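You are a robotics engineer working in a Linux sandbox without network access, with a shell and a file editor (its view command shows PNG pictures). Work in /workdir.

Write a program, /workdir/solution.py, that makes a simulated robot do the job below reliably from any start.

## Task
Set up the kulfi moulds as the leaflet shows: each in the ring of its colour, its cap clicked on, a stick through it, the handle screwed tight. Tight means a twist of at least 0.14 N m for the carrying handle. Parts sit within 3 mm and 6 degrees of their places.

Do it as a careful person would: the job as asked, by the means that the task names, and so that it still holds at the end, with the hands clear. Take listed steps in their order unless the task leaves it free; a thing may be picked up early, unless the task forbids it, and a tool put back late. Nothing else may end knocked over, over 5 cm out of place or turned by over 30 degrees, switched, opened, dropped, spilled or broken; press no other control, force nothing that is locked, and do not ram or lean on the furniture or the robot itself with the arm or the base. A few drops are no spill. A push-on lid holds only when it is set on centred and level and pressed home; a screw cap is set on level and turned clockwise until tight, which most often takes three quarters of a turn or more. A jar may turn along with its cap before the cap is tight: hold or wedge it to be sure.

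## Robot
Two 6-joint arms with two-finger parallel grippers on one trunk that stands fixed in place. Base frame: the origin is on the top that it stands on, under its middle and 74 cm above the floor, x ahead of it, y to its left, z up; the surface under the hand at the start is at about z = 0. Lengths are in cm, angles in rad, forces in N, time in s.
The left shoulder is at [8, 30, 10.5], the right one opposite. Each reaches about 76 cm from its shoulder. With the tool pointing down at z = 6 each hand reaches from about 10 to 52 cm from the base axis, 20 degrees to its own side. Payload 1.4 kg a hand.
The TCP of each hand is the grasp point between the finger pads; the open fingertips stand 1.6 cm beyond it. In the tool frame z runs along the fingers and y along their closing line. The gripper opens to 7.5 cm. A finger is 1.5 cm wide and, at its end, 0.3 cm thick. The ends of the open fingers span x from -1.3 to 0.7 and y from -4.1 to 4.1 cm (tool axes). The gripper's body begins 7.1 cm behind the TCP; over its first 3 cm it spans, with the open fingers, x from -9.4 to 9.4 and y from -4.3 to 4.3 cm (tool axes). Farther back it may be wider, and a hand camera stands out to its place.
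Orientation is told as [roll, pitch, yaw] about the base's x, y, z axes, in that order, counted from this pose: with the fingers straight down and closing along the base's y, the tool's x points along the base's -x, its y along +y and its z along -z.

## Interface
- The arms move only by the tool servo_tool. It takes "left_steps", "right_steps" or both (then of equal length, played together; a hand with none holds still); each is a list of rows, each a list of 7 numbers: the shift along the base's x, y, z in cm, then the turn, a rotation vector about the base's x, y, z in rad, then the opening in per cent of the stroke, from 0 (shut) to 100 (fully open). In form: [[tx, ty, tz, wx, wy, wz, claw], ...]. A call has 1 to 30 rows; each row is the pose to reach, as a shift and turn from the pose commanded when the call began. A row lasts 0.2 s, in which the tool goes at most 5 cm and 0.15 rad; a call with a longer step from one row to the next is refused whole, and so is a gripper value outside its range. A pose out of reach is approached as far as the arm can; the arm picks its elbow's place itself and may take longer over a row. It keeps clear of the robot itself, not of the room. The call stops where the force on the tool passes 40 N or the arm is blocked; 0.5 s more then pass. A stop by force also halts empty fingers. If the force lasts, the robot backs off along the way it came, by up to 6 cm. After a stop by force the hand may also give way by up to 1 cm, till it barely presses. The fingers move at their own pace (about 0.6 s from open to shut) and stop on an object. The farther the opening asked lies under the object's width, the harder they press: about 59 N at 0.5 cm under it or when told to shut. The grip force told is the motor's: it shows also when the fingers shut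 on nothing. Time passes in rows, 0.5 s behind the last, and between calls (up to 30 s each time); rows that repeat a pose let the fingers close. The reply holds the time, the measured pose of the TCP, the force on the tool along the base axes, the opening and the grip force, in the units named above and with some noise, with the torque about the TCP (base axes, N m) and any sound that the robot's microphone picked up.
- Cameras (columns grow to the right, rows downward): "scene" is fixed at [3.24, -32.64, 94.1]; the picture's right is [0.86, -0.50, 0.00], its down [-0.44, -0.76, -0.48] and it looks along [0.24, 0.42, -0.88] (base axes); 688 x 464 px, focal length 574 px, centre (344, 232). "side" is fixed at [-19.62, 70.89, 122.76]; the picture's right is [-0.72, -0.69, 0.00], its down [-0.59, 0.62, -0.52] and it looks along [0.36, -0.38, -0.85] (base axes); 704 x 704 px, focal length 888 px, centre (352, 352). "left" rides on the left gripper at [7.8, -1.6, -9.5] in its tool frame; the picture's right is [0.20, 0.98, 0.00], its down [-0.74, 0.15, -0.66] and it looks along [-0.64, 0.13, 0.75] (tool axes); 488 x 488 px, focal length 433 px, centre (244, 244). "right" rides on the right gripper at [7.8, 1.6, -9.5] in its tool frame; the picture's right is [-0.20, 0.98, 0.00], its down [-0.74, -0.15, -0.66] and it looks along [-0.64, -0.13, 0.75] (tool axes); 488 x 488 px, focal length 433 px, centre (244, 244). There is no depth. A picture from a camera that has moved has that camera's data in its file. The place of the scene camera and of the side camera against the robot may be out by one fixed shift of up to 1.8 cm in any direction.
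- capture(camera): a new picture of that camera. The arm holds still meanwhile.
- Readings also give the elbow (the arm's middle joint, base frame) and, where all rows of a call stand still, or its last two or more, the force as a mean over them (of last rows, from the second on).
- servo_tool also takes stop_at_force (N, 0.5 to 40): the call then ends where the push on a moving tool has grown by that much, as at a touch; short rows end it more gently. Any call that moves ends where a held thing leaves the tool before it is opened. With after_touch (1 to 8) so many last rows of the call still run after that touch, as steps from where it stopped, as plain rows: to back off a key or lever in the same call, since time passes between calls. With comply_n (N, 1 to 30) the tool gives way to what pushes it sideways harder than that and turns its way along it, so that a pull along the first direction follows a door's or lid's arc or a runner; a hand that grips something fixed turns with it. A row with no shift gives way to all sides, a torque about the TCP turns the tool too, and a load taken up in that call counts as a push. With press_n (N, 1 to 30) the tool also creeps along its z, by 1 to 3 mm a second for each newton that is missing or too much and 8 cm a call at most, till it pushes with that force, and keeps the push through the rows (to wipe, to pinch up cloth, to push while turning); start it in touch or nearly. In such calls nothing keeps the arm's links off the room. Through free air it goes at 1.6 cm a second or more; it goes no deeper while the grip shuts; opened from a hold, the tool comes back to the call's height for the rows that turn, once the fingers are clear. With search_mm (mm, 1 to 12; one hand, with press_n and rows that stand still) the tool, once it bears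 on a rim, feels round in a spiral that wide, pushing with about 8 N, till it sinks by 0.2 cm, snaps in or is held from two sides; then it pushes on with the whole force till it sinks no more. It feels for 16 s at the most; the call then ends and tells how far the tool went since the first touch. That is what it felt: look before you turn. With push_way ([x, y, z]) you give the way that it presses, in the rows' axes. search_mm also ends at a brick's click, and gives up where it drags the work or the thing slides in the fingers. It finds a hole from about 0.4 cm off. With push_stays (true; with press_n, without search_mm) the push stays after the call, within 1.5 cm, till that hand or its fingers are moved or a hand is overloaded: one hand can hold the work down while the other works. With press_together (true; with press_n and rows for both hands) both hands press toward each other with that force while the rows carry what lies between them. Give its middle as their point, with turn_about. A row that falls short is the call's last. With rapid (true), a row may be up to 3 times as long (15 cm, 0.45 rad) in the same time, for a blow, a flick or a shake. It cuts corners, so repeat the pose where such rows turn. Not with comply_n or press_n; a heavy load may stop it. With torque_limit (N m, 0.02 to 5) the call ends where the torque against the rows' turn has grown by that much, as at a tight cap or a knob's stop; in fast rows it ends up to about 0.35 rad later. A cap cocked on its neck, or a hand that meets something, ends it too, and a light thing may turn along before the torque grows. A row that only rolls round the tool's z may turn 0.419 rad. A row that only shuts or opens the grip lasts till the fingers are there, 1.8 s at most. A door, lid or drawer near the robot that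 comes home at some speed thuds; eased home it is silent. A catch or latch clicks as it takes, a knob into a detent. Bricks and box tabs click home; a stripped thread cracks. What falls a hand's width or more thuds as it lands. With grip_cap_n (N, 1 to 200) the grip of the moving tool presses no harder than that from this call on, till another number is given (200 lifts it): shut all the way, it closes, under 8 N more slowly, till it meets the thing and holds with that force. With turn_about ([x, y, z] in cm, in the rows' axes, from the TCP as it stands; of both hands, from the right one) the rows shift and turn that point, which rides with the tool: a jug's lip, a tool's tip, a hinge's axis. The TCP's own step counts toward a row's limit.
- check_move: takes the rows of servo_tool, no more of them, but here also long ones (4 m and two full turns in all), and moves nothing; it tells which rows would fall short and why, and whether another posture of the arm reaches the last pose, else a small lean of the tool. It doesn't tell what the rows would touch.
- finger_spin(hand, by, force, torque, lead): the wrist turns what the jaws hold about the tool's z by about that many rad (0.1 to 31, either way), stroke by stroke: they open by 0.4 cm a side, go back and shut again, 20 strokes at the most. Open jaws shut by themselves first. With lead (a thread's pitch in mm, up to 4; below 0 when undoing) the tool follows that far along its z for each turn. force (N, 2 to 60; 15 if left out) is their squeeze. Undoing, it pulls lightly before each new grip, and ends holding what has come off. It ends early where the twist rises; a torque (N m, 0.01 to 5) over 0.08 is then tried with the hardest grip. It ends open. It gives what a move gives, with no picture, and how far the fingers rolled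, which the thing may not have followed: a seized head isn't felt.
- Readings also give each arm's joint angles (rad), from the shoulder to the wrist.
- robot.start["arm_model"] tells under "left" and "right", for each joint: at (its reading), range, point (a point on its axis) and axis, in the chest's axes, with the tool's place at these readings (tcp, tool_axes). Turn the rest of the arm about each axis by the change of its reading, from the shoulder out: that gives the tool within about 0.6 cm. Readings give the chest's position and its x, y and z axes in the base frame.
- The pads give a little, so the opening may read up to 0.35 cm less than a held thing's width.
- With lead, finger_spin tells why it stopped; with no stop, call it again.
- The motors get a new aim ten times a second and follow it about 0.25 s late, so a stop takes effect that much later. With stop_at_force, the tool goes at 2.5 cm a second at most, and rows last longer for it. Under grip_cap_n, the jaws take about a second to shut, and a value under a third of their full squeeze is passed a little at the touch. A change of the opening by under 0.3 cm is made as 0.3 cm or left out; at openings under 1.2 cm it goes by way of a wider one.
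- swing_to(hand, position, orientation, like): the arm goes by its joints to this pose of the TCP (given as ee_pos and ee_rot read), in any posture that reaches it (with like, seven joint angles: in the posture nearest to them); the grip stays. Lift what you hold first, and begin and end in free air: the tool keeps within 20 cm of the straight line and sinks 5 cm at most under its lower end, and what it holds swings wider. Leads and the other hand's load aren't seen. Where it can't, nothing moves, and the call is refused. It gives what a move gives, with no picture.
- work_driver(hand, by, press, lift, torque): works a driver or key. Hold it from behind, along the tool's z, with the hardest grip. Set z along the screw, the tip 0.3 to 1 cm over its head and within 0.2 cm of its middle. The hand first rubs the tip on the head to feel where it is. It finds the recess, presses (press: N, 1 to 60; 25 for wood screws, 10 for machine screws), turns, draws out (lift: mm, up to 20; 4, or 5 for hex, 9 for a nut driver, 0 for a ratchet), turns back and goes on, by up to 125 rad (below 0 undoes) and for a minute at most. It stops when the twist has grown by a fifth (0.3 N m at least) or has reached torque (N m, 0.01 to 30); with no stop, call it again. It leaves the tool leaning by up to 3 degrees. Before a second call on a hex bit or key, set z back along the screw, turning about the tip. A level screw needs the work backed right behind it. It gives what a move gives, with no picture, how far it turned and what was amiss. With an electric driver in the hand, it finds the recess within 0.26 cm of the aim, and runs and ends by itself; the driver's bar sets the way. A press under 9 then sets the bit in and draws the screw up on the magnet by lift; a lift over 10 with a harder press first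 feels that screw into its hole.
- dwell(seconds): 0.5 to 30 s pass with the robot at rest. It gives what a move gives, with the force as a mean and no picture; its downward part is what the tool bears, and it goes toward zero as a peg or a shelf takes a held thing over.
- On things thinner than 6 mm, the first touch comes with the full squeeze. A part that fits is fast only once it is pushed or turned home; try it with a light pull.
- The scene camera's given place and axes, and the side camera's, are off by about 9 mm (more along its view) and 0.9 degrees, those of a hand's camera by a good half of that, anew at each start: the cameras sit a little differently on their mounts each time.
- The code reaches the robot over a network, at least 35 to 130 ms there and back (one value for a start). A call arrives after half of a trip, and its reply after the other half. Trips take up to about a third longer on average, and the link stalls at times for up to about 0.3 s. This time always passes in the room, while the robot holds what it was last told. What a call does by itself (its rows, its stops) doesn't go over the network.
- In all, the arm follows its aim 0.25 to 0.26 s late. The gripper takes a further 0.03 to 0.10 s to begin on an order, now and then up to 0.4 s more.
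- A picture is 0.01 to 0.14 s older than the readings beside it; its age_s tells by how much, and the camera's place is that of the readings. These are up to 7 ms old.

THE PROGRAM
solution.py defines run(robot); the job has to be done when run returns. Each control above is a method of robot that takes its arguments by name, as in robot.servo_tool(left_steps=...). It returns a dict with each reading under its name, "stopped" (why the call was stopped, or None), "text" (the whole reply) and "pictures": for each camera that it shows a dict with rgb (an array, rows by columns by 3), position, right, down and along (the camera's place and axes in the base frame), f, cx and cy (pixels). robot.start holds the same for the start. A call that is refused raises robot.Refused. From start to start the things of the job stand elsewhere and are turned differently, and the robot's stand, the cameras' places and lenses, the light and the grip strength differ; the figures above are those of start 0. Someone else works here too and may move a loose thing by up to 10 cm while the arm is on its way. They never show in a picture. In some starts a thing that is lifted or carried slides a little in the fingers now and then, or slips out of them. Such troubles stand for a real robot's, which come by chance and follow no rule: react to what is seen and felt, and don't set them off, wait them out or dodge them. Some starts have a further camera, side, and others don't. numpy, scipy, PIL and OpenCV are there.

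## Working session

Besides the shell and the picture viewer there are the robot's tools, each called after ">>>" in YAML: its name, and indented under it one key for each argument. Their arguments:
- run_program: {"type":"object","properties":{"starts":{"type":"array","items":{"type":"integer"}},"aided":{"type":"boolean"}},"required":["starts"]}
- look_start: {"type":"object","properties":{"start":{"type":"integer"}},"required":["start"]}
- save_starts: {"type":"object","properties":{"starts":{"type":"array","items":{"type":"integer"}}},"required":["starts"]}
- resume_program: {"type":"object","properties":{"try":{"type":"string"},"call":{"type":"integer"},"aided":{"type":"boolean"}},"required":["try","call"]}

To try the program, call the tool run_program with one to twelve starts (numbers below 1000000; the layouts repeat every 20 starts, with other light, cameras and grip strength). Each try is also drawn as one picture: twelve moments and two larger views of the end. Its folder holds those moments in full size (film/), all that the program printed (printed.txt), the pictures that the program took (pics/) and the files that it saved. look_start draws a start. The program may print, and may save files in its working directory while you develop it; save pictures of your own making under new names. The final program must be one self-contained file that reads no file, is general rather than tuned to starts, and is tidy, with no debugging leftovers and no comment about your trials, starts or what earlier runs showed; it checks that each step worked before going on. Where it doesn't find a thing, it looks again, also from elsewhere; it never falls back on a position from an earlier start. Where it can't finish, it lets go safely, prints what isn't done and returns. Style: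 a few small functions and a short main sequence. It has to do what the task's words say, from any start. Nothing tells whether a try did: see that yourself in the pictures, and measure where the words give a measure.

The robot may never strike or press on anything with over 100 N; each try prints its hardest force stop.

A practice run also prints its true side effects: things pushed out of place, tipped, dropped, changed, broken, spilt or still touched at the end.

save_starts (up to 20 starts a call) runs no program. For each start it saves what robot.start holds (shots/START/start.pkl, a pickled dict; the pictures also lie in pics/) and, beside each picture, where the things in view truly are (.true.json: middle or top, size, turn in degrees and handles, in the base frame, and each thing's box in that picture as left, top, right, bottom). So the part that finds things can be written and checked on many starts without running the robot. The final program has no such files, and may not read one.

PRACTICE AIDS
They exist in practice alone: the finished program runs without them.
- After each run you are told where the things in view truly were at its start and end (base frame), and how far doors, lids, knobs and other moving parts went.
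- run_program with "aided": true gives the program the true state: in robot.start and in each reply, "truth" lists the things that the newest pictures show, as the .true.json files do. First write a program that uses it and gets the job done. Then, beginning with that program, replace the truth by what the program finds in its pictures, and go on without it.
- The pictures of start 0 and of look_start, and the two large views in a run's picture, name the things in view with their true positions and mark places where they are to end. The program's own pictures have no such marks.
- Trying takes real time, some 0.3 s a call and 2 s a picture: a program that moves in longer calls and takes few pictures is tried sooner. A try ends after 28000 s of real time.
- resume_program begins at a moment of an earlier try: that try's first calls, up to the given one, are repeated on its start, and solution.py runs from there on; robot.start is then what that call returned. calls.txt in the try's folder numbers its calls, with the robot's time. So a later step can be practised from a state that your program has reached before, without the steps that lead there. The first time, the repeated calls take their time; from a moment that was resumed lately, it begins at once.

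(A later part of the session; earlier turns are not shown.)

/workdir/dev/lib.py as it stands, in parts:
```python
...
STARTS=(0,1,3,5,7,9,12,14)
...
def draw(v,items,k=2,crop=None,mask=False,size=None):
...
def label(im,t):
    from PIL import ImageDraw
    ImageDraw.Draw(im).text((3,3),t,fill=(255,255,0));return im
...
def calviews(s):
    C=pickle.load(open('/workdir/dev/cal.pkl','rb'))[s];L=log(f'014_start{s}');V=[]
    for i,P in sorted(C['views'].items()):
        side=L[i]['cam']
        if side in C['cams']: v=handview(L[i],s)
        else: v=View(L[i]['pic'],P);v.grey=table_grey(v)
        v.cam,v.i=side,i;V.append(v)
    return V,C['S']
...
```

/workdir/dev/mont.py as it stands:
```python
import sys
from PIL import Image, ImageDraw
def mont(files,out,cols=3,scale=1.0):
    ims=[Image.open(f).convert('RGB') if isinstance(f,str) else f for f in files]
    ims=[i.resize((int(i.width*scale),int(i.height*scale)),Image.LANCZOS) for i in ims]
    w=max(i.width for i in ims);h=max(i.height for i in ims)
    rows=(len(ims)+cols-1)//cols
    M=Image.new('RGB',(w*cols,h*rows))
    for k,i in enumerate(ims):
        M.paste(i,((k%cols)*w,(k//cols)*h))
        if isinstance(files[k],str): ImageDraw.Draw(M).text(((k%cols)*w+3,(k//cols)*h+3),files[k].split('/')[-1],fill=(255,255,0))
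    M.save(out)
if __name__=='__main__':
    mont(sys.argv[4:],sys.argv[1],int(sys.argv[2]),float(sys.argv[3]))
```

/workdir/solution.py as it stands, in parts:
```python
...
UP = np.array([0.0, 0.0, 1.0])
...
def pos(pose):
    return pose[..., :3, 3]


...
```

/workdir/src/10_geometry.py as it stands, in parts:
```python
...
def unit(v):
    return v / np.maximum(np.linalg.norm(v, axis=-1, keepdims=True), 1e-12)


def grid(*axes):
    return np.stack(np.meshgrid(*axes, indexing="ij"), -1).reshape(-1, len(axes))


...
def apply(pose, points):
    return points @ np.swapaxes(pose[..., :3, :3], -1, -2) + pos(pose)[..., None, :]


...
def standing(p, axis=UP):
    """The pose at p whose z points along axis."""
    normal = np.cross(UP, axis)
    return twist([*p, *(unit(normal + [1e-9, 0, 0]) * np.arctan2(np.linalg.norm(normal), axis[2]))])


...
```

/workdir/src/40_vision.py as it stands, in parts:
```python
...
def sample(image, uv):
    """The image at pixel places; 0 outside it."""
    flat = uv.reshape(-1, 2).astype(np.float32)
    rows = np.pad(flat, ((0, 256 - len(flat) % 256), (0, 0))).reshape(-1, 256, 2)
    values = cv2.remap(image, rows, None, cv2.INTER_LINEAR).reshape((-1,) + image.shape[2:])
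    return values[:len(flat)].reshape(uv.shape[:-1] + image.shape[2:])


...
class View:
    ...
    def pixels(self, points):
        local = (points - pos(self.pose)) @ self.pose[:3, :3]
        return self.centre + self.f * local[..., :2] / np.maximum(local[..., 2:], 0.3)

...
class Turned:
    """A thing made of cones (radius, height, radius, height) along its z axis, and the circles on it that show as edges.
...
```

```bash
cd /workdir && cat src/45_eyes.py src/50_things.py dev/lib.py
```

```text
# ---------------------------------------------------------------- hand cameras

# One finger, in the tool frame; y counts outward from its pad.
FINGER_CORNERS = np.array([[-5.19, 0.23, -3.74], [-0.69, -0.025, 1.36], [0.5, 0.035, 1.625], [0.65, 0.27, 1.55], [0.65, 0.76, -1.21], [0.67, 2.41, -5.2]])
FINGER_SECTIONS = np.array([[[x, y, z] for x, z in ends for y in (0, thick)] for ends, thick in [
    ([(0.66, 1.62), (-0.7, 1.62)], 0.27), ([(0.66, -1.2), (-2.95, -1.2)], 0.77), ([(0.7, -6), (-7, -6)], 2.9)]])
HOME = np.array([0, 0.44, 1.33, 1.38, 0, 0])    # the posture at which the readings of the tool's place are right


def hand_solids(width):
    fingers = [(FINGER_SECTIONS[i:i + 2].reshape(-1, 3) + [0, width / 2, 0]) * [1, side, 1] for i in (0, 1) for side in (1, -1)]
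    return fingers + [grid([-5, 0.9], [-4.5, 4.5], [-7])]


def fit_fingers(view, width):
    """Fits the dark outline of the open fingers to a view whose pose is in the tool frame."""
    corners = [((FINGER_CORNERS + [0, width / 2, 0]) * [1, side, 1])[::side] for side in (1, -1)]
    points, tangents = np.concatenate([segment(a, b) for line in corners for a, b in zip(line, line[1:])], 1)
    across = unit(view.pixels(points + 0.01 * tangents) - view.pixels(points))[:, ::-1] * [4, -4]
    light = cv2.GaussianBlur(np.log(view.rgb.max(2) + np.float32(12)), (0, 0), 1.5)
    shifts = grid(np.arange(-1.8, 1.9, 0.15), np.arange(-1.8, 1.9, 0.15), np.arange(-1.8, 1.9, 0.3))
    uv = view.pixels(points + shifts[:, None])
    contrast = np.tanh(2 * (sample(light, uv + across) - sample(light, uv - across))) * ((uv > 5) & (uv < len(light) - 6)).all(-1)
    guess = shift(pos(view.pose) + shifts[abs(contrast.mean(1)).argmax()])
    return Fit(Edged([np.stack([points - pos(view.pose), tangents])]), guess, [view], [0.5] * 3 + [0.5 * DEG] * 3, (6, 4, 3, 2, 2, 2))


class HandCamera:
    def __init__(self, arm):
        picture = arm.robot.start["pictures"][arm.side]
        self.arm = arm
        self.told = inv(forward(arm.nominal, arm.q)) @ camera_pose(picture)
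        self.fingers = fit_fingers(View(picture, self.told), arm.width)
        self.mount = shift(pos(self.told)) @ inv(self.fingers.pose) @ self.told
        fingers = View(picture, self.mount).without(hand_solids(arm.width), 0)
        self.grey = np.median(chroma(fingers.rgb[fingers.free == 0]), 0)

    def view(self, picture, width):
        q = inverse(self.arm.nominal, camera_pose(picture) @ inv(self.told))
        view = View(picture, self.mount, self.grey).without(hand_solids(width))
        view.q, view.pose = q, self.arm.forward(q) @ self.mount
        return view

    def calibrate(self, sightings, stand, slack):
        """Finds the arm's base and joint offsets and the camera's mount from (view, fit) pairs of the stand.

        Returns the stand's pose, which may lie by slack (cm) from the one given, and each sighting's misfit.
        """
        arm, q = self.arm, np.array([view.q for view, _ in sightings] + [HOME])
        cameras, seen = np.array([view.pose for view, _ in sightings]), np.array([fit.pose for _, fit in sightings])
        weights = inv(np.linalg.cholesky([2 * fit.spread + np.diag([0.05] * 3 + [0.002] * 3)**2 for _, fit in sightings]))
        mount_spread = np.linalg.cholesky(3 * self.fingers.spread)
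        scales = np.r_[np.array([0.5, 0.7, 1.2, 2.5, 1.5, 2.3]) * DEG, 1, 1, 1, 0.3 * DEG, 0.4 * DEG, slack, slack, slack / 7]

        def misfit(x):
            offset, base, place = np.split(x[6:] * scales, [6, 11])
            arm.offset, arm.base = offset, nudged(arm.nominal, np.r_[base, 0] - [0, 0, 0, 0, 0.8 * DEG, 0])
            self.mount = shift(pos(self.told)) @ inv(nudged(self.fingers.pose, mount_spread @ x[:6])) @ self.told
            tools, pose = arm.forward(q), nudged(stand, [*place[:2], 0, 0, 0, place[2]])
            errors = weights @ difference(seen, cameras @ inv(tools[:-1] @ self.mount) @ pose)[..., None]
            return np.r_[errors.ravel(), (pos(tools[-1]) - pos(forward(arm.nominal, HOME))) / 0.3, x], pose

        x = np.zeros(6 + len(scales))
        for round_ in range(9):
            errors, _ = misfit(x)
            sizes = np.linalg.norm(errors[:6 * len(seen)].reshape(-1, 6), axis=1)
            trust = np.r_[np.repeat(1 / np.hypot(1, sizes / max(5, 1.5 * np.median(sizes)))**(1 + (round_ > 3)), 6), np.ones(3 + len(x))]
            slopes = np.array([misfit(x + step)[0] - errors for step in 1e-4 * np.eye(len(x))]).T / 1e-4
            x -= np.linalg.lstsq(trust[:, None] * slopes, trust * errors, rcond=None)[0]
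        return misfit(x)[1], sizes


def table_grey(view):
    """The chroma of a neutral grey in a fixed camera, judged by the green table."""
    uv = view.pixels(grid(np.arange(5, 50), np.arange(-30, 60), [0]))
    shades = chroma(sample(view.rgb, uv)[sample(view.free, uv) > 0.9])
    return np.median(shades[shades[:, 0] < np.percentile(shades[:, 0], 30)], 0) + [0.15, 0]


# ---------------------------------------------------------------- the things of the job

MOULD = Turned([(1.19, 0, 2.19, 7.67), (2.19, 7.67, 2.19, 8.8)], [(1.19, 0), (2.19, 8.8), (2.045, 8.8)])
CAP = Turned([(2.52, 0, 2.52, 1.01), (0.84, 1, 0.84, 1.89)], [(2.52, 0), (2.52, 1.01), (0.84, 1.03), (0.84, 1.89), (0.55, 1.89)])
STICK = Turned([(0.3, 0, 0.3, 13.5)], [(0.3, 0), (0.3, 13.5)])
HANDLE = Turned([(0.95, 0, 0.95, 1.4), (0.95, 1.4, 0.35, 1.9), (0.35, 1.9, 0.35, 10.5), (0.5, 10.5, 1.5, 11.1), (1.5, 11.1, 1.5, 13)],
                [(0.95, 0), (0.95, 1.4), (1.5, 11.1), (1.5, 13)])
RING = Turned([], [(2.74, 5, -1, 0.12), (2.74, 4.9, 0.12, 1), (1.96, 5, 0.4, 1), (1.82, 4.6, -1, 0.1)])
PLATE = Turned([], [(10, 4.85, -1, 0.2)])
RING_PLACES = pos(turn(2, np.arange(6) * 60 * DEG) @ shift([7, 0, 0]))
STAND = Group([RING] * 6 + [PLATE], [*RING_PLACES, (0, 0, 0)])


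def leaning(tilt, height, headings):
    """Poses of a thing that leans by tilt toward each of so many headings, with its foot at that height."""
    return list(shift(height * UP) @ turn(2, np.arange(headings) * 2 * np.pi / headings) @ turn(1, tilt * DEG))


RESTS = {MOULD: leaning(0, 0.45, 1) + leaning(83, 1.6, 20) + leaning(28, 0.8, 8), CAP: leaning(0, 0.45, 1), HANDLE: leaning(87.5, 1.4, 36)}


# ---------------------------------------------------------------- finding things

class Overhead:
    """What some views show of a part of the table, as maps at chosen heights."""

    CELL = 0.5

    def __init__(self, views, low, high):
        axes = [np.arange(a, b, self.CELL) for a, b in zip(low, high)]
        self.views, self.places = views, grid(*axes, [0]).reshape(len(axes[0]), -1, 3)
        self.layers, self.maps = {}, {}

    def map(self, shade, z):
        """The weighted votes for a shade, and the weights."""
        if z not in self.layers:
            points = self.places + z * UP
            self.layers[z] = [(view, uv, sample(view.free, uv) * (view.f / 13 / np.linalg.norm(points - pos(view.pose), axis=-1)).clip(0, 1.3)**2)
                              for view in self.views for uv in [view.pixels(points).astype(np.float32)]]
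        if (shade, z) not in self.maps:
            self.maps[shade, z] = sum(np.dstack([sample(view.tint(shade), uv) * weight, weight]) for view, uv, weight in self.layers[z]).astype(np.float32)
        return self.maps[shade, z]

    def share(self, shade, cuts):
        """For each place, the share of the shade under masks, given as (height, mask), that are centred on it."""
        votes = sum(cv2.filter2D(self.map(shade, z), -1, mask.astype(np.float32), borderType=cv2.BORDER_CONSTANT) for z, mask in cuts)
        return votes[..., 0] / (votes[..., 1] + 0.12 * sum(mask.sum() for _, mask in cuts))

    def window(self, radius):
        steps = np.arange(-round(radius / self.CELL), round(radius / self.CELL) + 1) * self.CELL
        return grid(steps, steps, [0]).reshape(len(steps), -1, 3)

    def likely(self, shape, shade, rests, count, allowed):
        """The poses at which the shade best fills the shape and not its surroundings."""
        rests = [shift(-pos(rest @ shift(shape.length / 2 * UP)) * [1, 1, 0]) @ rest for rest in rests]
        scores, window = [], self.window(shape.length / 2 + 3)
        for rest in rests:
            heights = np.unique(np.round(2 * apply(rest, np.outer([0.25, 0.55, 0.9], shape.length * UP))[:, 2]) / 2)
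            cuts = [(z, apply(inv(rest), window + z * UP)) for z in (heights if np.ptp(heights) > 2 else heights[len(heights) // 2:][:1])]
            inner = self.share(shade, [(z, shape.inside(points)) for z, points in cuts])
            scores.append(inner - 0.8 * self.share(shade, [(z, shape.inside(points, 1.6) & ~shape.inside(points, 0.5)) for z, points in cuts]))
        scores, poses = np.array(scores) * allowed(self.places), []
        alike = abs(np.array(rests)[:, :3, 2] @ np.array(rests)[:, :3, 2].T + 1) > 1.85
        while len(poses) < count and scores.max() > 0.15:
            k, i, j = np.unravel_index(scores.argmax(), scores.shape)
            poses.append(shift(self.places[i, j]) @ rests[k])
            scores[alike[k], max(i - 6, 0):i + 7, max(j - 6, 0):j + 7] = 0
            scores[:, max(i - 6, 0):i + 7, max(j - 6, 0):j + 7] *= 0.75
        return poses


def filling(view, shape, shade, pose):
    """How much of the shape is in sight, and how much of that has the shade."""
    points = np.vstack([0.75 * part + 0.25 * part.mean(0) for part in shape.parts] + [np.outer(np.linspace(0.1, 0.9, 20), shape.length * UP)])
    uv = view.pixels(apply(pose, points))
    free = sample(view.free, uv)
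    return free.mean(), (sample(view.tint(shade), uv) * free).sum() / (free.sum() + 1)


def refine(shape, shade, guess, views, nudges=((0,) * 6,), slack=(1.5, 1.5, 0.1, 0.05, 0.05, 0.2)):
    """Fits a thing of one shade in the views that show it best, trying some nudges of the guess. Its merit says how well it fits."""
    scales = [view.f / np.linalg.norm(pos(guess) - pos(view.pose)) for view in views]
    worth = [np.prod(filling(view, shape, shade, guess)) * scale for view, scale in zip(views, scales)]
    best = [k for k in np.argsort(worth)[::-1][:4] if worth[k] >= 0.3 * max(worth)]
    views, slip, fits = [views[k] for k in best], 1.5 if len(best) > 1 else 0.01, []
    tinted, reaches = [view.tinted(shade) for view in views], np.round(max(scales[best[0]] / 13, 1) * np.array([12, 8, 5, 4]))
    for nudge in nudges:
        rough = Fit(shape.silhouette, nudged(guess, nudge), tinted, np.multiply(slack, [1, 1, 0.1, 0.2, 0.2, 1]), reaches, slip)
        fit = Fit(shape, nudged(guess, nudge), views, slack, (4, 3, 3, 2, 2), slip, rough.x)
        fit.merit = fit.support * np.mean([filling(view, shape, shade, fit.pose)[1] for view in views]) * fit.seen / (fit.seen + 20)
        fits.append(fit)
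    return max(fits, key=lambda fit: fit.merit)


def find(shape, shade, overhead, allowed, count=4):
    """The best fit of a loose thing in the overhead's part of the table, or None."""
    levels = np.outer([-0.45, 0.45], np.eye(6)[2])
    tilts = np.pad(circle(0.25 if shape is CAP else 0.1, 0, 6)[0], ((0, 0), (3, 0)))
    fits = [(refine(shape, shade, pose, overhead.views, levels), pose) for pose in overhead.likely(shape, shade, RESTS[shape], count, allowed)]
    fits.sort(key=lambda pair: -pair[0].merit)
    fits = [max(fit, refine(shape, shade, pose, overhead.views, tilts), key=lambda f: f.merit + 0.03 * (f is fit)) for fit, pose in fits[:2]]
    return sorted(fits, key=lambda fit: -fit.merit)
import glob,pickle,sys,time,json
sys.path.insert(0,'/workdir/dev')
for f in sorted(glob.glob('/workdir/src/[1-8]*.py')): exec(compile(open(f).read(),f,'exec'),globals())
from PIL import Image
from mont import mont
np.set_printoptions(precision=2,suppress=True,linewidth=170)
STARTS=(0,1,3,5,7,9,12,14)
def log(r): return pickle.load(open(f'/workdir/runs/{r}/log.pkl','rb'))
def calls(r): return pickle.load(open(f'/workdir/runs/{r}/calls.pkl','rb'))
def start(s): return pickle.load(open(f'/workdir/shots/{s}/start.pkl','rb'))
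def readpose(rd,side):
    p=shift(rd[side+'_ee_pos']);p[:3,:3]=Rotation.from_euler('xyz',rd[side+'_ee_rot']).as_matrix();return p@turn(1,np.pi)
def draw(v,items,k=2,crop=None,mask=False,size=None):
    im=v.rgb.copy()
    if mask: im[v.free<.5]=im[v.free<.5]//2+np.array([0,0,60],np.uint8)
    im=cv2.resize(im,None,fx=k,fy=k,interpolation=cv2.INTER_CUBIC);U=[]
    for it in items:
        shape,pose=it[:2];col=it[2] if len(it)>2 else (255,0,0)
        u=(v.pixels(apply(pose,shape.outline(pos(inv(pose)@v.pose))[0]))+.5)*k-.5;U.append(u)
        for p in u:
            if abs(p).max()<5000: cv2.circle(im,tuple(np.round(p).astype(int).tolist()),1 if k>1.5 else 0,col,-1)
    im=Image.fromarray(im)
    if crop is not None:
        u=U[0];c=(u.max(0)+u.min(0))/2;r=np.ptp(u,axis=0).max()/2*crop;im=im.crop((c[0]-r,c[1]-r,c[0]+r,c[1]+r))
    if size: im=im.resize((size,size),Image.LANCZOS)
    return im
def label(im,t):
    from PIL import ImageDraw
    ImageDraw.Draw(im).text((3,3),t,fill=(255,255,0));return im
def alltruth(s):
    T={}
    for l in log(f'014_start{s}'):
        for t in l['truth'] or []: T[t['name']+(str(t['centre']) if 'stick' in t['name'] else '')]=t
    return T
def calviews(s):
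    C=pickle.load(open('/workdir/dev/cal.pkl','rb'))[s];L=log(f'014_start{s}');V=[]
    for i,P in sorted(C['views'].items()):
        side=L[i]['cam']
        if side in C['cams']: v=handview(L[i],s)
        else: v=View(L[i]['pic'],P);v.grey=table_grey(v)
        v.cam,v.i=side,i;V.append(v)
    return V,C['S']
def handview(l,s=0):
    from fake import Fake
    side=l['cam'];key=(s,side);cache=globals().setdefault('_cams',{})
    if key not in cache:
        A=Arm(Fake(s),side);C=HandCamera(A);A.base,A.offset,C.mount=pickle.load(open('/workdir/dev/cal.pkl','rb'))[s]['cams'][side];cache[key]=C
    v=cache[key].view(l['pic'],l['read'].get(side+'_grip_width',7.5));v.tool=v.pose@inv(cache[key].mount);return v
def shapefit(make,g,items,sig,rounds=(4,3,3,2,2,2),slack=np.array([.3,.3,.15,.03,.03,.03])):
    g=np.array(g,float);g0=g.copy();sig=np.array(sig,float);X=np.zeros((len(items),6));n=len(g)
    for reach in rounds:
        H=np.diag(sig**-2);b=-(g-g0)/sig**2;B=[];rs=[]
        sh=make(g)
        for (v,P0),x in zip(items,X):
            pose=nudged(P0,x);eye=pos(inv(pose)@v.pose);P,T=sh.outline(eye);W=apply(pose,P);off,st,seen,ac=v.edges(W,T@pose[:3,:3].T,reach);uv=v.pixels(W)
            J=[((v.pixels(apply(nudged(P0,x+1e-4*e),P))-uv)*ac).sum(1)/1e-4 for e in np.eye(6)]
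            for e in np.eye(n):
                Q=make(g+1e-4*e).outline(eye)[0];Q=Q[np.linalg.norm(P[:,None]-Q,axis=2).argmin(1)];Q=np.where(np.linalg.norm(Q-P,axis=1,keepdims=True)<.002,Q,P)
                J.append(((v.pixels(apply(pose,Q))-uv)*ac).sum(1)/1e-4)
            J=np.array(J).T;w=st/(1+(off/(.35*reach))**2)**2/.25;h=J.T@(J*w[:,None]);r=J.T@(w*off);h[:6,:6]+=np.diag(slack**-2.);r[:6]-=x/slack**2;A=np.linalg.inv(h[:6,:6])
            H+=h[6:,6:]-h[6:,:6]@A@h[:6,6:];b+=r[6:]-h[6:,:6]@A@r[:6];B.append((A@r[:6],A@h[:6,6:]));rs.append((st*np.exp(-off**2/2)).sum()/max(seen.sum(),1))
        d=np.linalg.solve(H,b);g+=d;X+=[p-m@d for p,m in B]
    print('g',g.round(3).tolist(),'sd',np.sqrt(np.diag(np.linalg.inv(H))).round(3).tolist(),'support',np.mean(rs).round(2),'mean x',X.mean(0),'sd',X.std(0))
    return g,[nudged(P0,x) for (v,P0),x in zip(items,X)]
```

```bash
cd /workdir && cat dev/xp.py dev/fake.py dev/e8.py dev/s1.py dev/k1.py dev/lm.py dev/mont.py; cat dev/c2.py
```

```text
# ---------------------------------------------------------------- experiment helpers
import pickle,time
np.set_printoptions(precision=2,suppress=True,linewidth=160)
LOG=[];CALLS=[]
class Proxy:
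    def __init__(s,r): s._r=r;s.start=r.start;s.Refused=r.Refused;CALLS.append(('start',{},{k:v for k,v in r.start.items() if k!='pictures'}));s.last=r.start;s.tag=''
    def __getattr__(s,n):
        def f(**k):
            o=getattr(s._r,n)(**k);CALLS.append((n,k,{a:b for a,b in o.items() if a!='pictures'}))
            if n=='capture': LOG.append(dict(cam=k['camera'],tag=s.tag,pic=o['pictures'][k['camera']],read={a:b for a,b in s.last.items() if a not in('pictures','truth')},truth=o.get('truth'),call=len(CALLS)-1))
            else:
                s.last=o
                extra=[l for l in o['text'].split('\n') if l and not l.startswith(('left_','right_','chest','time_s','left joints','right joints'))]
                if extra or o['stopped']: print('   ##',len(CALLS)-1,o['stopped'],extra)
            return o
        return f
def save(): pickle.dump(LOG,open('log.pkl','wb'));pickle.dump(CALLS,open('calls.pkl','wb'))
def snap(robot,cam,tag=''):
    robot.tag=tag;o=robot.capture(camera=cam);return {t['name']:t for t in o.get('truth') or []},o
def say(A,tag): print(len(CALLS)-1,f"t={A.reply['time_s']:.0f}",tag,pos(A.pose),'F',A.force,'w',A.width,A.reply[A.side+'_finger_force'])
def find(robot,name,cams=('left','scene','side'),near=None):
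    for c in cams:
        _,o=snap(robot,c,name)
        L=[t for t in o.get('truth') or [] if name in t['name']]
        if near is not None: L=[t for t in L if np.linalg.norm(np.array(t['centre'][:2])-near[:2])<4]
        if L:
            t=L[0];print('      T',len(LOG)-1,t['name'],t['centre'],'tilt',t['tilt'],t['foot_top_z']);return t
    print('      not listed',name)
def P(p,h,t): return shift(p)@hand_pose(h*DEG,t*DEG)
def run(robot):
    robot=Proxy(robot)
    try: work(robot)
    finally: save()
# kinematic stand-in for the robot: follows rows exactly, returns the start's pictures
import pickle,json,numpy as np,copy
from scipy.spatial.transform import Rotation as Rot
class Fake:
    class Refused(Exception): pass
    def __init__(s,n):
        s.start=pickle.load(open(f'/workdir/shots/{n}/start.pkl','rb'));s.o=dict(s.start);s.t=0;s.rows=0
        T={}
        for c in('scene','side','left','right'):
            j=json.load(open(f'/workdir/shots/{n}/pics/000_{c}.true.json'));j=j if isinstance(j,list) else j.get('things',j.get('truth'))
            for t in j: T[t['name']+str(t['centre'])]=t
        s.start['truth']=list(T.values())
    def servo_tool(s,**k):
        for side in('left','right'):
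            r=k.get(side+'_steps')
            if r:
                r=np.array(r);assert len(r)<=30;d=np.diff(np.vstack([np.zeros(7),r]),axis=0);assert np.linalg.norm(d[:,:3],axis=1).max()<=5
                W=Rot.from_rotvec(np.vstack([np.zeros(3),r[:,3:6]]));assert (W[1:]*W[:-1].inv()).magnitude().max()<=.15
                s.o[side+'_ee_pos']=np.array(s.o[side+'_ee_pos'])+r[-1,:3];s.o[side+'_ee_rot']=(W[-1]*Rot.from_euler('xyz',s.o[side+'_ee_rot'])).as_euler('xyz');s.t+=.55+.2*len(r)
        s.o.update(stopped=None,text='',time_s=s.t);return dict(s.o)
    def capture(s,camera): return {'pictures':{camera:s.start['pictures'][camera]}}
def travel(A,B,q,room,stops):
    a=A.q;path=[]
    for b in route(room,A.q,q,A.opening,NO_BALLS,stops): path.append(joint_line(A.side,a,b));a=b
    A.follow(np.vstack(path),rest=1)
def work(robot):
    arms=[Arm(robot,'left'),Arm(robot,'right')]
    tr={t['name']:t for t in robot.start['truth']};s=np.array(tr['kulfi stand']['centre'])
    mounts=[inv(A.pose)@camera_pose(robot.start['pictures'][A.side]) for A in arms]
    for A in arms:
        f=shift(pos(A.pose))@turn(2,A.q[0]);A.line(f@shift([-1,0,11])@turn(1,-27*DEG)@inv(f)@A.pose,2.5)
    rng=np.random.default_rng(0);Q0=rng.uniform([-1.6,-1,.6,-.3,-1.3,-1.9],[1.6,1.2,2.6,1.45,1.3,1.9],(12000,6))
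    park=lambda A:np.array([1.3*np.sign(SHOULDER[A.side][1]),-.6,1.5,1.1,0,0])
    X=np.stack(np.meshgrid(np.arange(5,54,3.),np.arange(s[1]-42,s[1]+49,3.),[2.]),-1).reshape(-1,3)
    ring=s*[1,1,0]+5*UP+pos(turn(2,np.arange(6)*60*DEG)@shift([8,0,0]))
    for A,B in(arms,arms[::-1]):
        room=Room(A,B,[],Leaflet(38),15);travel(A,B,park(A),room,Q0[:500])
    snap(robot,'scene');
    if 'side' in robot.start['pictures']: snap(robot,'side')
    def quality(C,X):
        c=apply(inv(C),X);u=244+433*c[...,:2]/np.maximum(c[...,2:],1);d=np.linalg.norm(c,axis=-1)
        free=(u>25).all(-1)&(u[...,0]<463)&((u[...,1]<185)|((u[...,0]>140)&(u[...,0]<340)&(u[...,1]<440)))
        return free*np.clip(((pos(C)[:,None,2]-2)/d-.4)/.35,0,1)*np.clip((72-d)/27,0,1)
    need=np.full(len(X),2.)
    for k,(A,B) in enumerate((arms,arms[::-1])):
        room=Room(A,B,[],Leaflet(38),15);q=Q0[room.gap(Q0,7.5)>4.5];C=forward(A.side,q)@mounts[k]
        Q=quality(C,X)*(abs(X[:,1]-SHOULDER[A.side][1])<42);S=quality(C,ring).mean(1);picks=[];fresh=np.ones(len(q))
        for n in range(6):
            far=np.min([np.linalg.norm((q-q[i])*[1,1,1,1.5,1.5,1],axis=1) for i in picks]+[np.full(len(q),2.5)],0)
            i=(S**1.5*far).argmax();picks.append(i);need=np.maximum(need-.7*Q[i],0)
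        for n in range(8):
            for i in picks: fresh*=np.minimum(np.linalg.norm(pos(C)-pos(C[i]),axis=1)/12,1)
            gain=(np.minimum(Q,need)*(1+need)).sum(1)*fresh;i=gain.argmax();fresh[:]=1
            if gain[i]<25: break
            picks.append(i);need=np.maximum(need-Q[i],0)
        while picks:
            i=min(picks,key=lambda i:abs(q[i]-A.q).sum());picks.remove(i)
            travel(A,B,q[i],room,q);snap(robot,A.side,'stand' if S[i]>.5 else 'survey')
        travel(A,B,park(A),room,q)
    snap(robot,'scene');print(len(LOG),(need>1.3).mean().round(2))
exec(open('dev/lib.py').read())
FOUND={}
for s in STARTS:
    V,S=calviews(s);T=alltruth(s);t0=time.time();O=Overhead(V,(-4,S[1,3]-48),(62,S[1,3]+55))
    allowed=lambda p:np.linalg.norm(p-pos(S),axis=-1)>10
    for shape,name in((MOULD,' kulfi mould'),(CAP,' mould cap'),(HANDLE,'handle')):
        line=f'{s:2d} '
        for c in COLOURS if shape is not HANDLE else ['white']:
            F=find(shape,c,O,allowed,8 if c=='white' else 3);t=T.get(c+name)
            if not F: line+=f'{c[0]} NONE | ';continue
            f=F[0];m=pos(f.pose@shift(shape.length/2*UP));tilt=np.arccos(f.pose[2,2])/DEG;FOUND[s,c,name]=f.pose
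            other=max([g.merit for g in F if np.linalg.norm(pos(g.pose)-pos(f.pose))>1.5]+[0])
            line+=f"{c[0]} {f.merit:.2f}/{other:.2f} "+(f"e{np.linalg.norm((m-t['centre'])[:2]):.1f},{m[2]-t['centre'][2]:+.1f},{tilt-t['tilt']:+.0f} | " if t else f'{m.round(0).astype(int)[:2]}{tilt:.0f} | ')
        print(line)
    print('   t',round(time.time()-t0,1))
pickle.dump(FOUND,open('/tmp/found.pkl','wb'))
exec(open('dev/c2.py').read().split("if __name__")[0])
from fake import Fake
class Stand:
    def outline(self,eye):
        L=[]
        for c in RINGS:
            lip,top,low=circle(2.74,5,30),circle(1.96,5,18),circle(1.82,4.6,18);way=unit(eye-c-5*UP)
            lip[0,:,2]-=0.1*(lip[0]@(way*[1,1,0])>0.3);f=circle(1,0,18)[0]@way
            L.append(np.concatenate([lip,top[:,f>.4],low[:,f<.1]],1)+[[c],[[0,0,0]]])
        p=circle(10,4.85,80);L.append(p[:,p[0]@unit(eye)<2])
        return np.concatenate(L,1)
OUT={}
for s in STARTS:
    L=log(f'014_start{s}');t=alltruth(s)['kulfi stand'];S=shift([*t['centre'][:2],0])@turn(2,(t['yaw']+120)*DEG);R=Fake(s);OUT[s]=dict(S=S,views={},cams={})
    for side in('left','right'):
        A=Arm(R,side);C=HandCamera(A);sight=[]
        for i,l in enumerate(L):
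            if l['cam']!=side: continue
            v=C.view(l['pic'],7.5)
            if sample(v.free,v.pixels(apply(S,RINGS+5*UP))).sum()<4: continue
            g,sc=find(v,S)
            if sc<1.5: continue
            f=Fit(Stand(),g,[v],[1,1,2,.07,.07,.07],(5,4,3,3,2,2,2))
            if f.support>.7: sight.append((v,f))
        t0=time.time();P,sz=C.calibrate(sight,S,3);free=difference(P,S);P,sz=C.calibrate(sight,S,.01)
        print(s,side[0],'free',free[:2],round(free[5]/DEG,2),'off',A.offset/DEG,'base',pos(A.base)-pos(A.nominal),sz.round(1),round(time.time()-t0,2))
        OUT[s]['cams'][side]=(A.base,A.offset,C.mount)
        for i,l in enumerate(L):
            if l['cam']==side: v=C.view(l['pic'],7.5);OUT[s]['views'][i]=v.pose
    for i in(0,1):
        v=View(L[i]['pic'],camera_pose(L[i]['pic']));g,sc=find(v,S);f=Fit(Stand(),g,[v],[1,1,2,.017,.017,.017],(4,3,3,2,2,2))
        if f.support>.6: OUT[s]['views'][i]=S@inv(f.pose)@v.pose
pickle.dump(OUT,open('dev/cal.pkl','wb'))
import pickle,sys
from mont import *
L=pickle.load(open(f'runs/{sys.argv[1]}/log.pkl','rb'))
ims=[]
for i in eval(sys.argv[2]):
    im=Image.fromarray(L[i]['pic']['rgb']);ImageDraw.Draw(im).text((3,3),f"{i} {L[i]['tag']}",fill=(255,255,0));ims.append(im)
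mont(ims,'v/m.png',int(sys.argv[3]) if len(sys.argv)>3 else 4,float(sys.argv[4]) if len(sys.argv)>4 else .75)
import sys
from PIL import Image, ImageDraw
def mont(files,out,cols=3,scale=1.0):
    ims=[Image.open(f).convert('RGB') if isinstance(f,str) else f for f in files]
    ims=[i.resize((int(i.width*scale),int(i.height*scale)),Image.LANCZOS) for i in ims]
    w=max(i.width for i in ims);h=max(i.height for i in ims)
    rows=(len(ims)+cols-1)//cols
    M=Image.new('RGB',(w*cols,h*rows))
    for k,i in enumerate(ims):
        M.paste(i,((k%cols)*w,(k//cols)*h))
        if isinstance(files[k],str): ImageDraw.Draw(M).text(((k%cols)*w+3,(k//cols)*h+3),files[k].split('/')[-1],fill=(255,255,0))
    M.save(out)
if __name__=='__main__':
    mont(sys.argv[4:],sys.argv[1],int(sys.argv[2]),float(sys.argv[3]))
exec(open('dev/lib.py').read())
def rough(rgb):
    hsv=cv2.cvtColor(cv2.GaussianBlur(rgb,(0,0),1),cv2.COLOR_RGB2HSV).astype(int);H,S,V=hsv[...,0],hsv[...,1],hsv[...,2]
    M=[((H>155)&(S>45)),((H>100)&(H<120)&(S>110)),((H>4)&(H<15)&(S>160)),H<0,((H>19)&(H<33)&(S>130)),((H>50)&(H<75)&(S>110))]
    return [(m&(V>50)).astype(np.float32) for m in M]
RINGS=pos(turn(2,np.arange(6)*60*DEG)@shift([7,0,0]))
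def stand_shape(ro=2.756,ri=None,plate=None):
    L=[circle(ro,5,30)+[[c],[[0,0,0]]] for c in RINGS]
    if plate: L.append(circle(*plate,80))
    return Edged(L)
def find(v,guess,span=7):
    M=[cv2.GaussianBlur(m*v.free,(0,0),2.5 if v.f<480 else 1) for m in rough(v.rgb)]
    pts=[circle(2.35,5,10)[0]+c for c in RINGS];out=[circle(3.6,5,5)[0]+c for c in RINGS]
    rng=np.random.default_rng(0)
    def score(x):
        T=shift(x[:,:3])@guess@turn(2,x[:,3])
        return sum(sample(M[k],v.pixels(apply(T,pts[k]))).mean(1)-.7*sample(M[k],v.pixels(apply(T,out[k]))).mean(1) for k in(0,1,2,4,5))
    x=grid(np.arange(-span,span,.5),np.arange(-span,span,.5),[-2,0,2],[-.08,0,.08]);x=x[score(x).argsort()[-20:]]
    for sd in(.5,.3,.15):
        x=np.vstack([x,np.repeat(x,15,0)+rng.normal(size=(300,4))*[sd,sd,2*sd,sd/7]]);sc=score(x);x=x[sc.argsort()[-20:]]
    x=x[-1];return shift(x[:3])@guess@turn(2,x[3]),sc.max()
if __name__=='__main__':
  D={};out=[]
  for s in STARTS:
    st=calls(f'014_start{s}')[0][2];L=log(f'014_start{s}');t=alltruth(s)['kulfi stand'];S=shift([*t['centre'][:2],0])@turn(2,(t['yaw']+120)*DEG)
    st=start(s);D[s]=dict(S=S,obs=[])
    for side in('left','right'):
        pic=st['pictures'][side];given=inv(readpose(st,side))@camera_pose(pic);m,fit=camera_mount(pic,given,7.51);D[s][side]=(given,m,fit.spread)
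    for i,l in enumerate(L):
        side=l['cam']
        if side in('left','right'):
            given,m,_=D[s][side];tool=camera_pose(l['pic'])@inv(given);v=View(l['pic'],tool@m).without([apply(tool,p) for p in hand_solids(7.51)])
        else: v=View(l['pic'],camera_pose(l['pic']));tool=None
        if sample(v.free,v.pixels(apply(S,RINGS+5*UP))).sum()<2: continue
        g,sc=find(v,S)
        if sc<1.5: continue
        f=Fit(stand_shape(),g,[v],[1,1,2,.07,.07,.07],(5,4,3,3,2,2,2))
        D[s]['obs'].append(dict(i=i,side=side,tool=tool,cam=v.pose,pose=f.pose,spread=f.spread,support=f.support,seen=f.seen,sc=sc))
        if s==5: out.append(label(draw(v,[(stand_shape(),f.pose)],1,mask=True),f'{i} {sc:.1f} {f.support:.2f} {f.seen}'))
    print(s,' '.join(f"{o['side'][0]}{o['support']:.2f}" for o in D[s]['obs']))
  pickle.dump(D,open('/tmp/c2.pkl','wb'));mont(out[2:14],'v/m.png',4,.7)
```

View /workdir/start0/pics/000_scene.png

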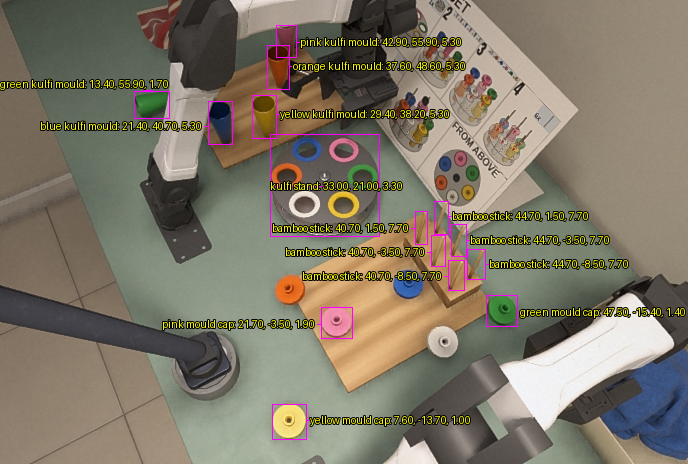

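View /workdir/start0/pics/000_side.png

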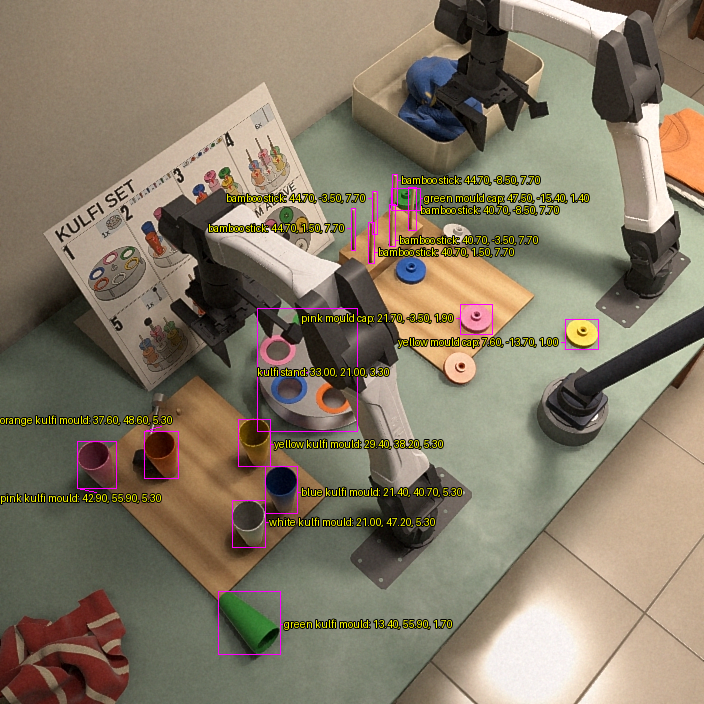

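```bash
cd /workdir && ls runs && python3 dev/lm.py 012_start0 "[12,13,14]" 3 1.0 2>&1 | tail -1; ls runs/012*
```

```text
002_start0
003_start0
004_start0
004_start2
004_start3
005_start0
005_start2
006_start0
007_start0
008_start0
009_start0
010_start0
011_start0
012_start0
013_start0
014_start0
014_start1
014_start12
014_start14
014_start3
014_start5
014_start7
014_start9
calls.pkl
calls.txt
film
film.png
log.pkl
pics
printed.txt
solution.py
```

View /workdir/v/m.png

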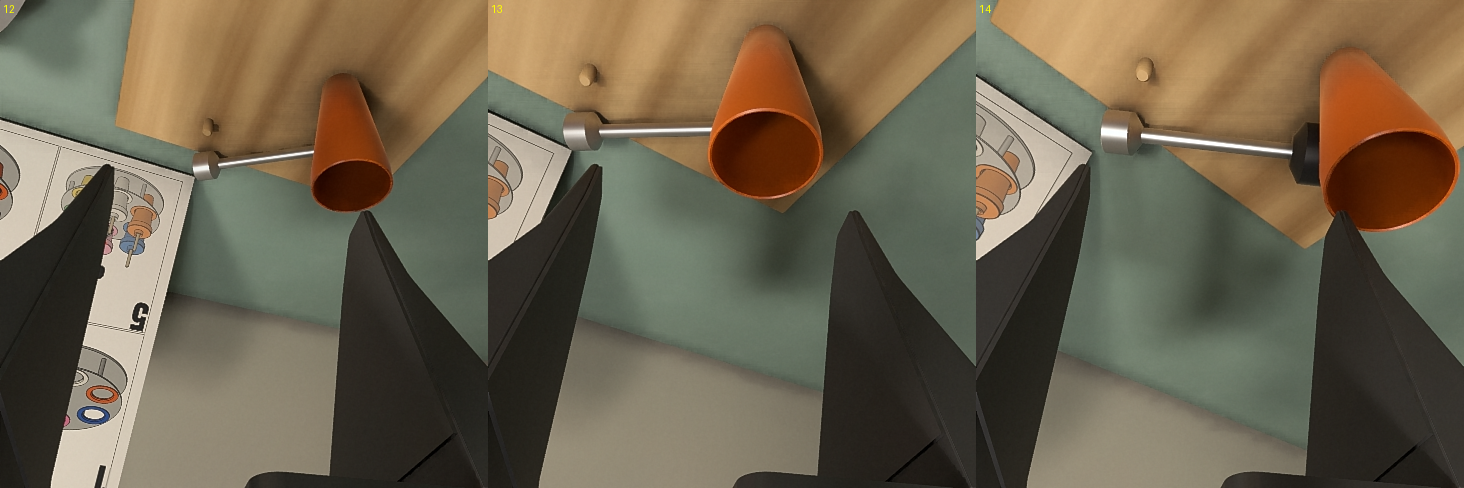

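```bash
cd /workdir && ls shots && cat > dev/h1.py <<'E'
exec(open('dev/lib.py').read())
ims=[]
for s in STARTS:
    V,S=calviews(s)
    X=grid(np.arange(60,5,-.125),np.arange(S[1,3]+48,S[1,3]+3,-.125),[1.6]).reshape(440,-1,3)
    best=np.zeros(X.shape[:2]);im=np.zeros(X.shape,np.uint8)
    for v in V:
        uv=v.pixels(X);d=pos(v.pose)-X;n=np.linalg.norm(d,axis=-1);w=(sample(v.free,uv)>.9)*(d[...,2]/n)**3*v.f/n
        if v.cam in('scene','side'): w*=.5
        m=w>best;best[m]=w[m];im[m]=sample(v.rgb,uv)[m]
    ims.append(label(Image.fromarray(im),f'{s} S {pos(S)[:2]}'))
mont(ims,'v/m.png',4,1)
E
python3 dev/h1.py
```

```text
0
1
11
12
13
14
15
16
17
18
19
2
3
4
5
6
7
8
9
```

View /workdir/v/m.png

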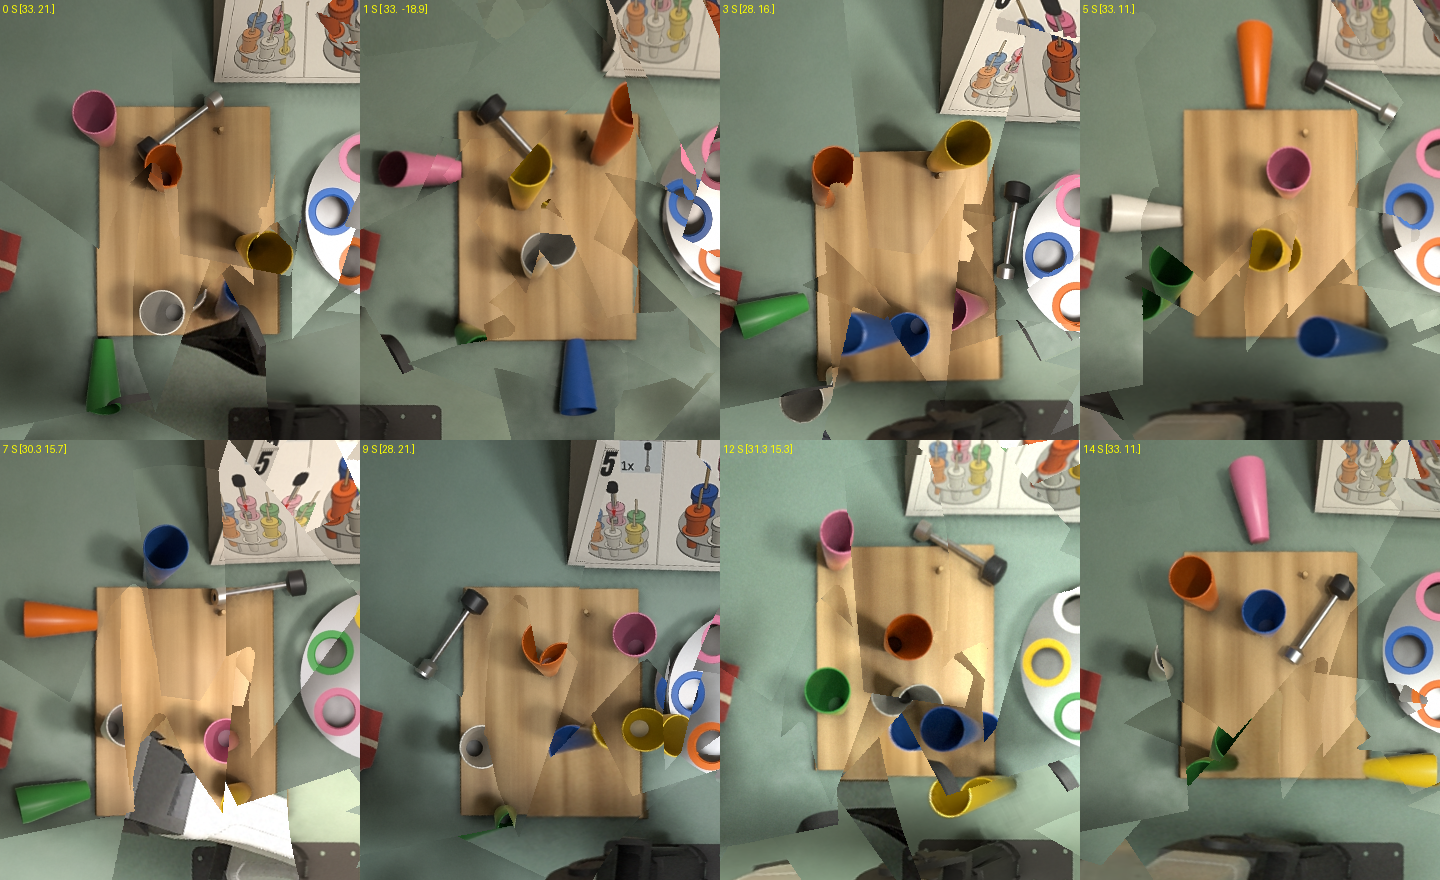

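```bash
cd /workdir && cat > dev/h2.py <<'E'
exec(open('dev/lib.py').read())
E={3:(298,181,286,279),5:(227,70,316,119),7:(305,142,212,157),9:(120,152,61,236),12:(284,137,194,86),14:(267,137,210,222)}
HP={};ims=[]
for s,(a,b,c,d) in E.items():
    V,S=calviews(s);k=np.array([60-b/8,S[1,3]+48-a/8,2]);n=np.array([60-d/8,S[1,3]+48-c/8,1.5]);P=standing(n,unit(k-n));HP[s]=P
    R=[]
    for v in V:
        uv=v.pixels(apply(P,np.outer(np.linspace(0,12.5,10),UP)))
        if sample(v.free,uv).min()>.9: R.append((v.f/np.linalg.norm(pos(v.pose)-pos(P)),v))
    R.sort(key=lambda r:-r[0])
    for sc,v in R[:2]: ims.append(label(draw(v,[(Turned([],[(.01,0),(.01,12.5)]),P)],3,1.4,size=360),f'{s} {v.i} {sc:.1f}'))
pickle.dump(HP,open('/tmp/hp.pkl','wb'))
mont(ims,'v/m.png',4,1)
E
python3 dev/h2.py
```

```text
(no output)
```

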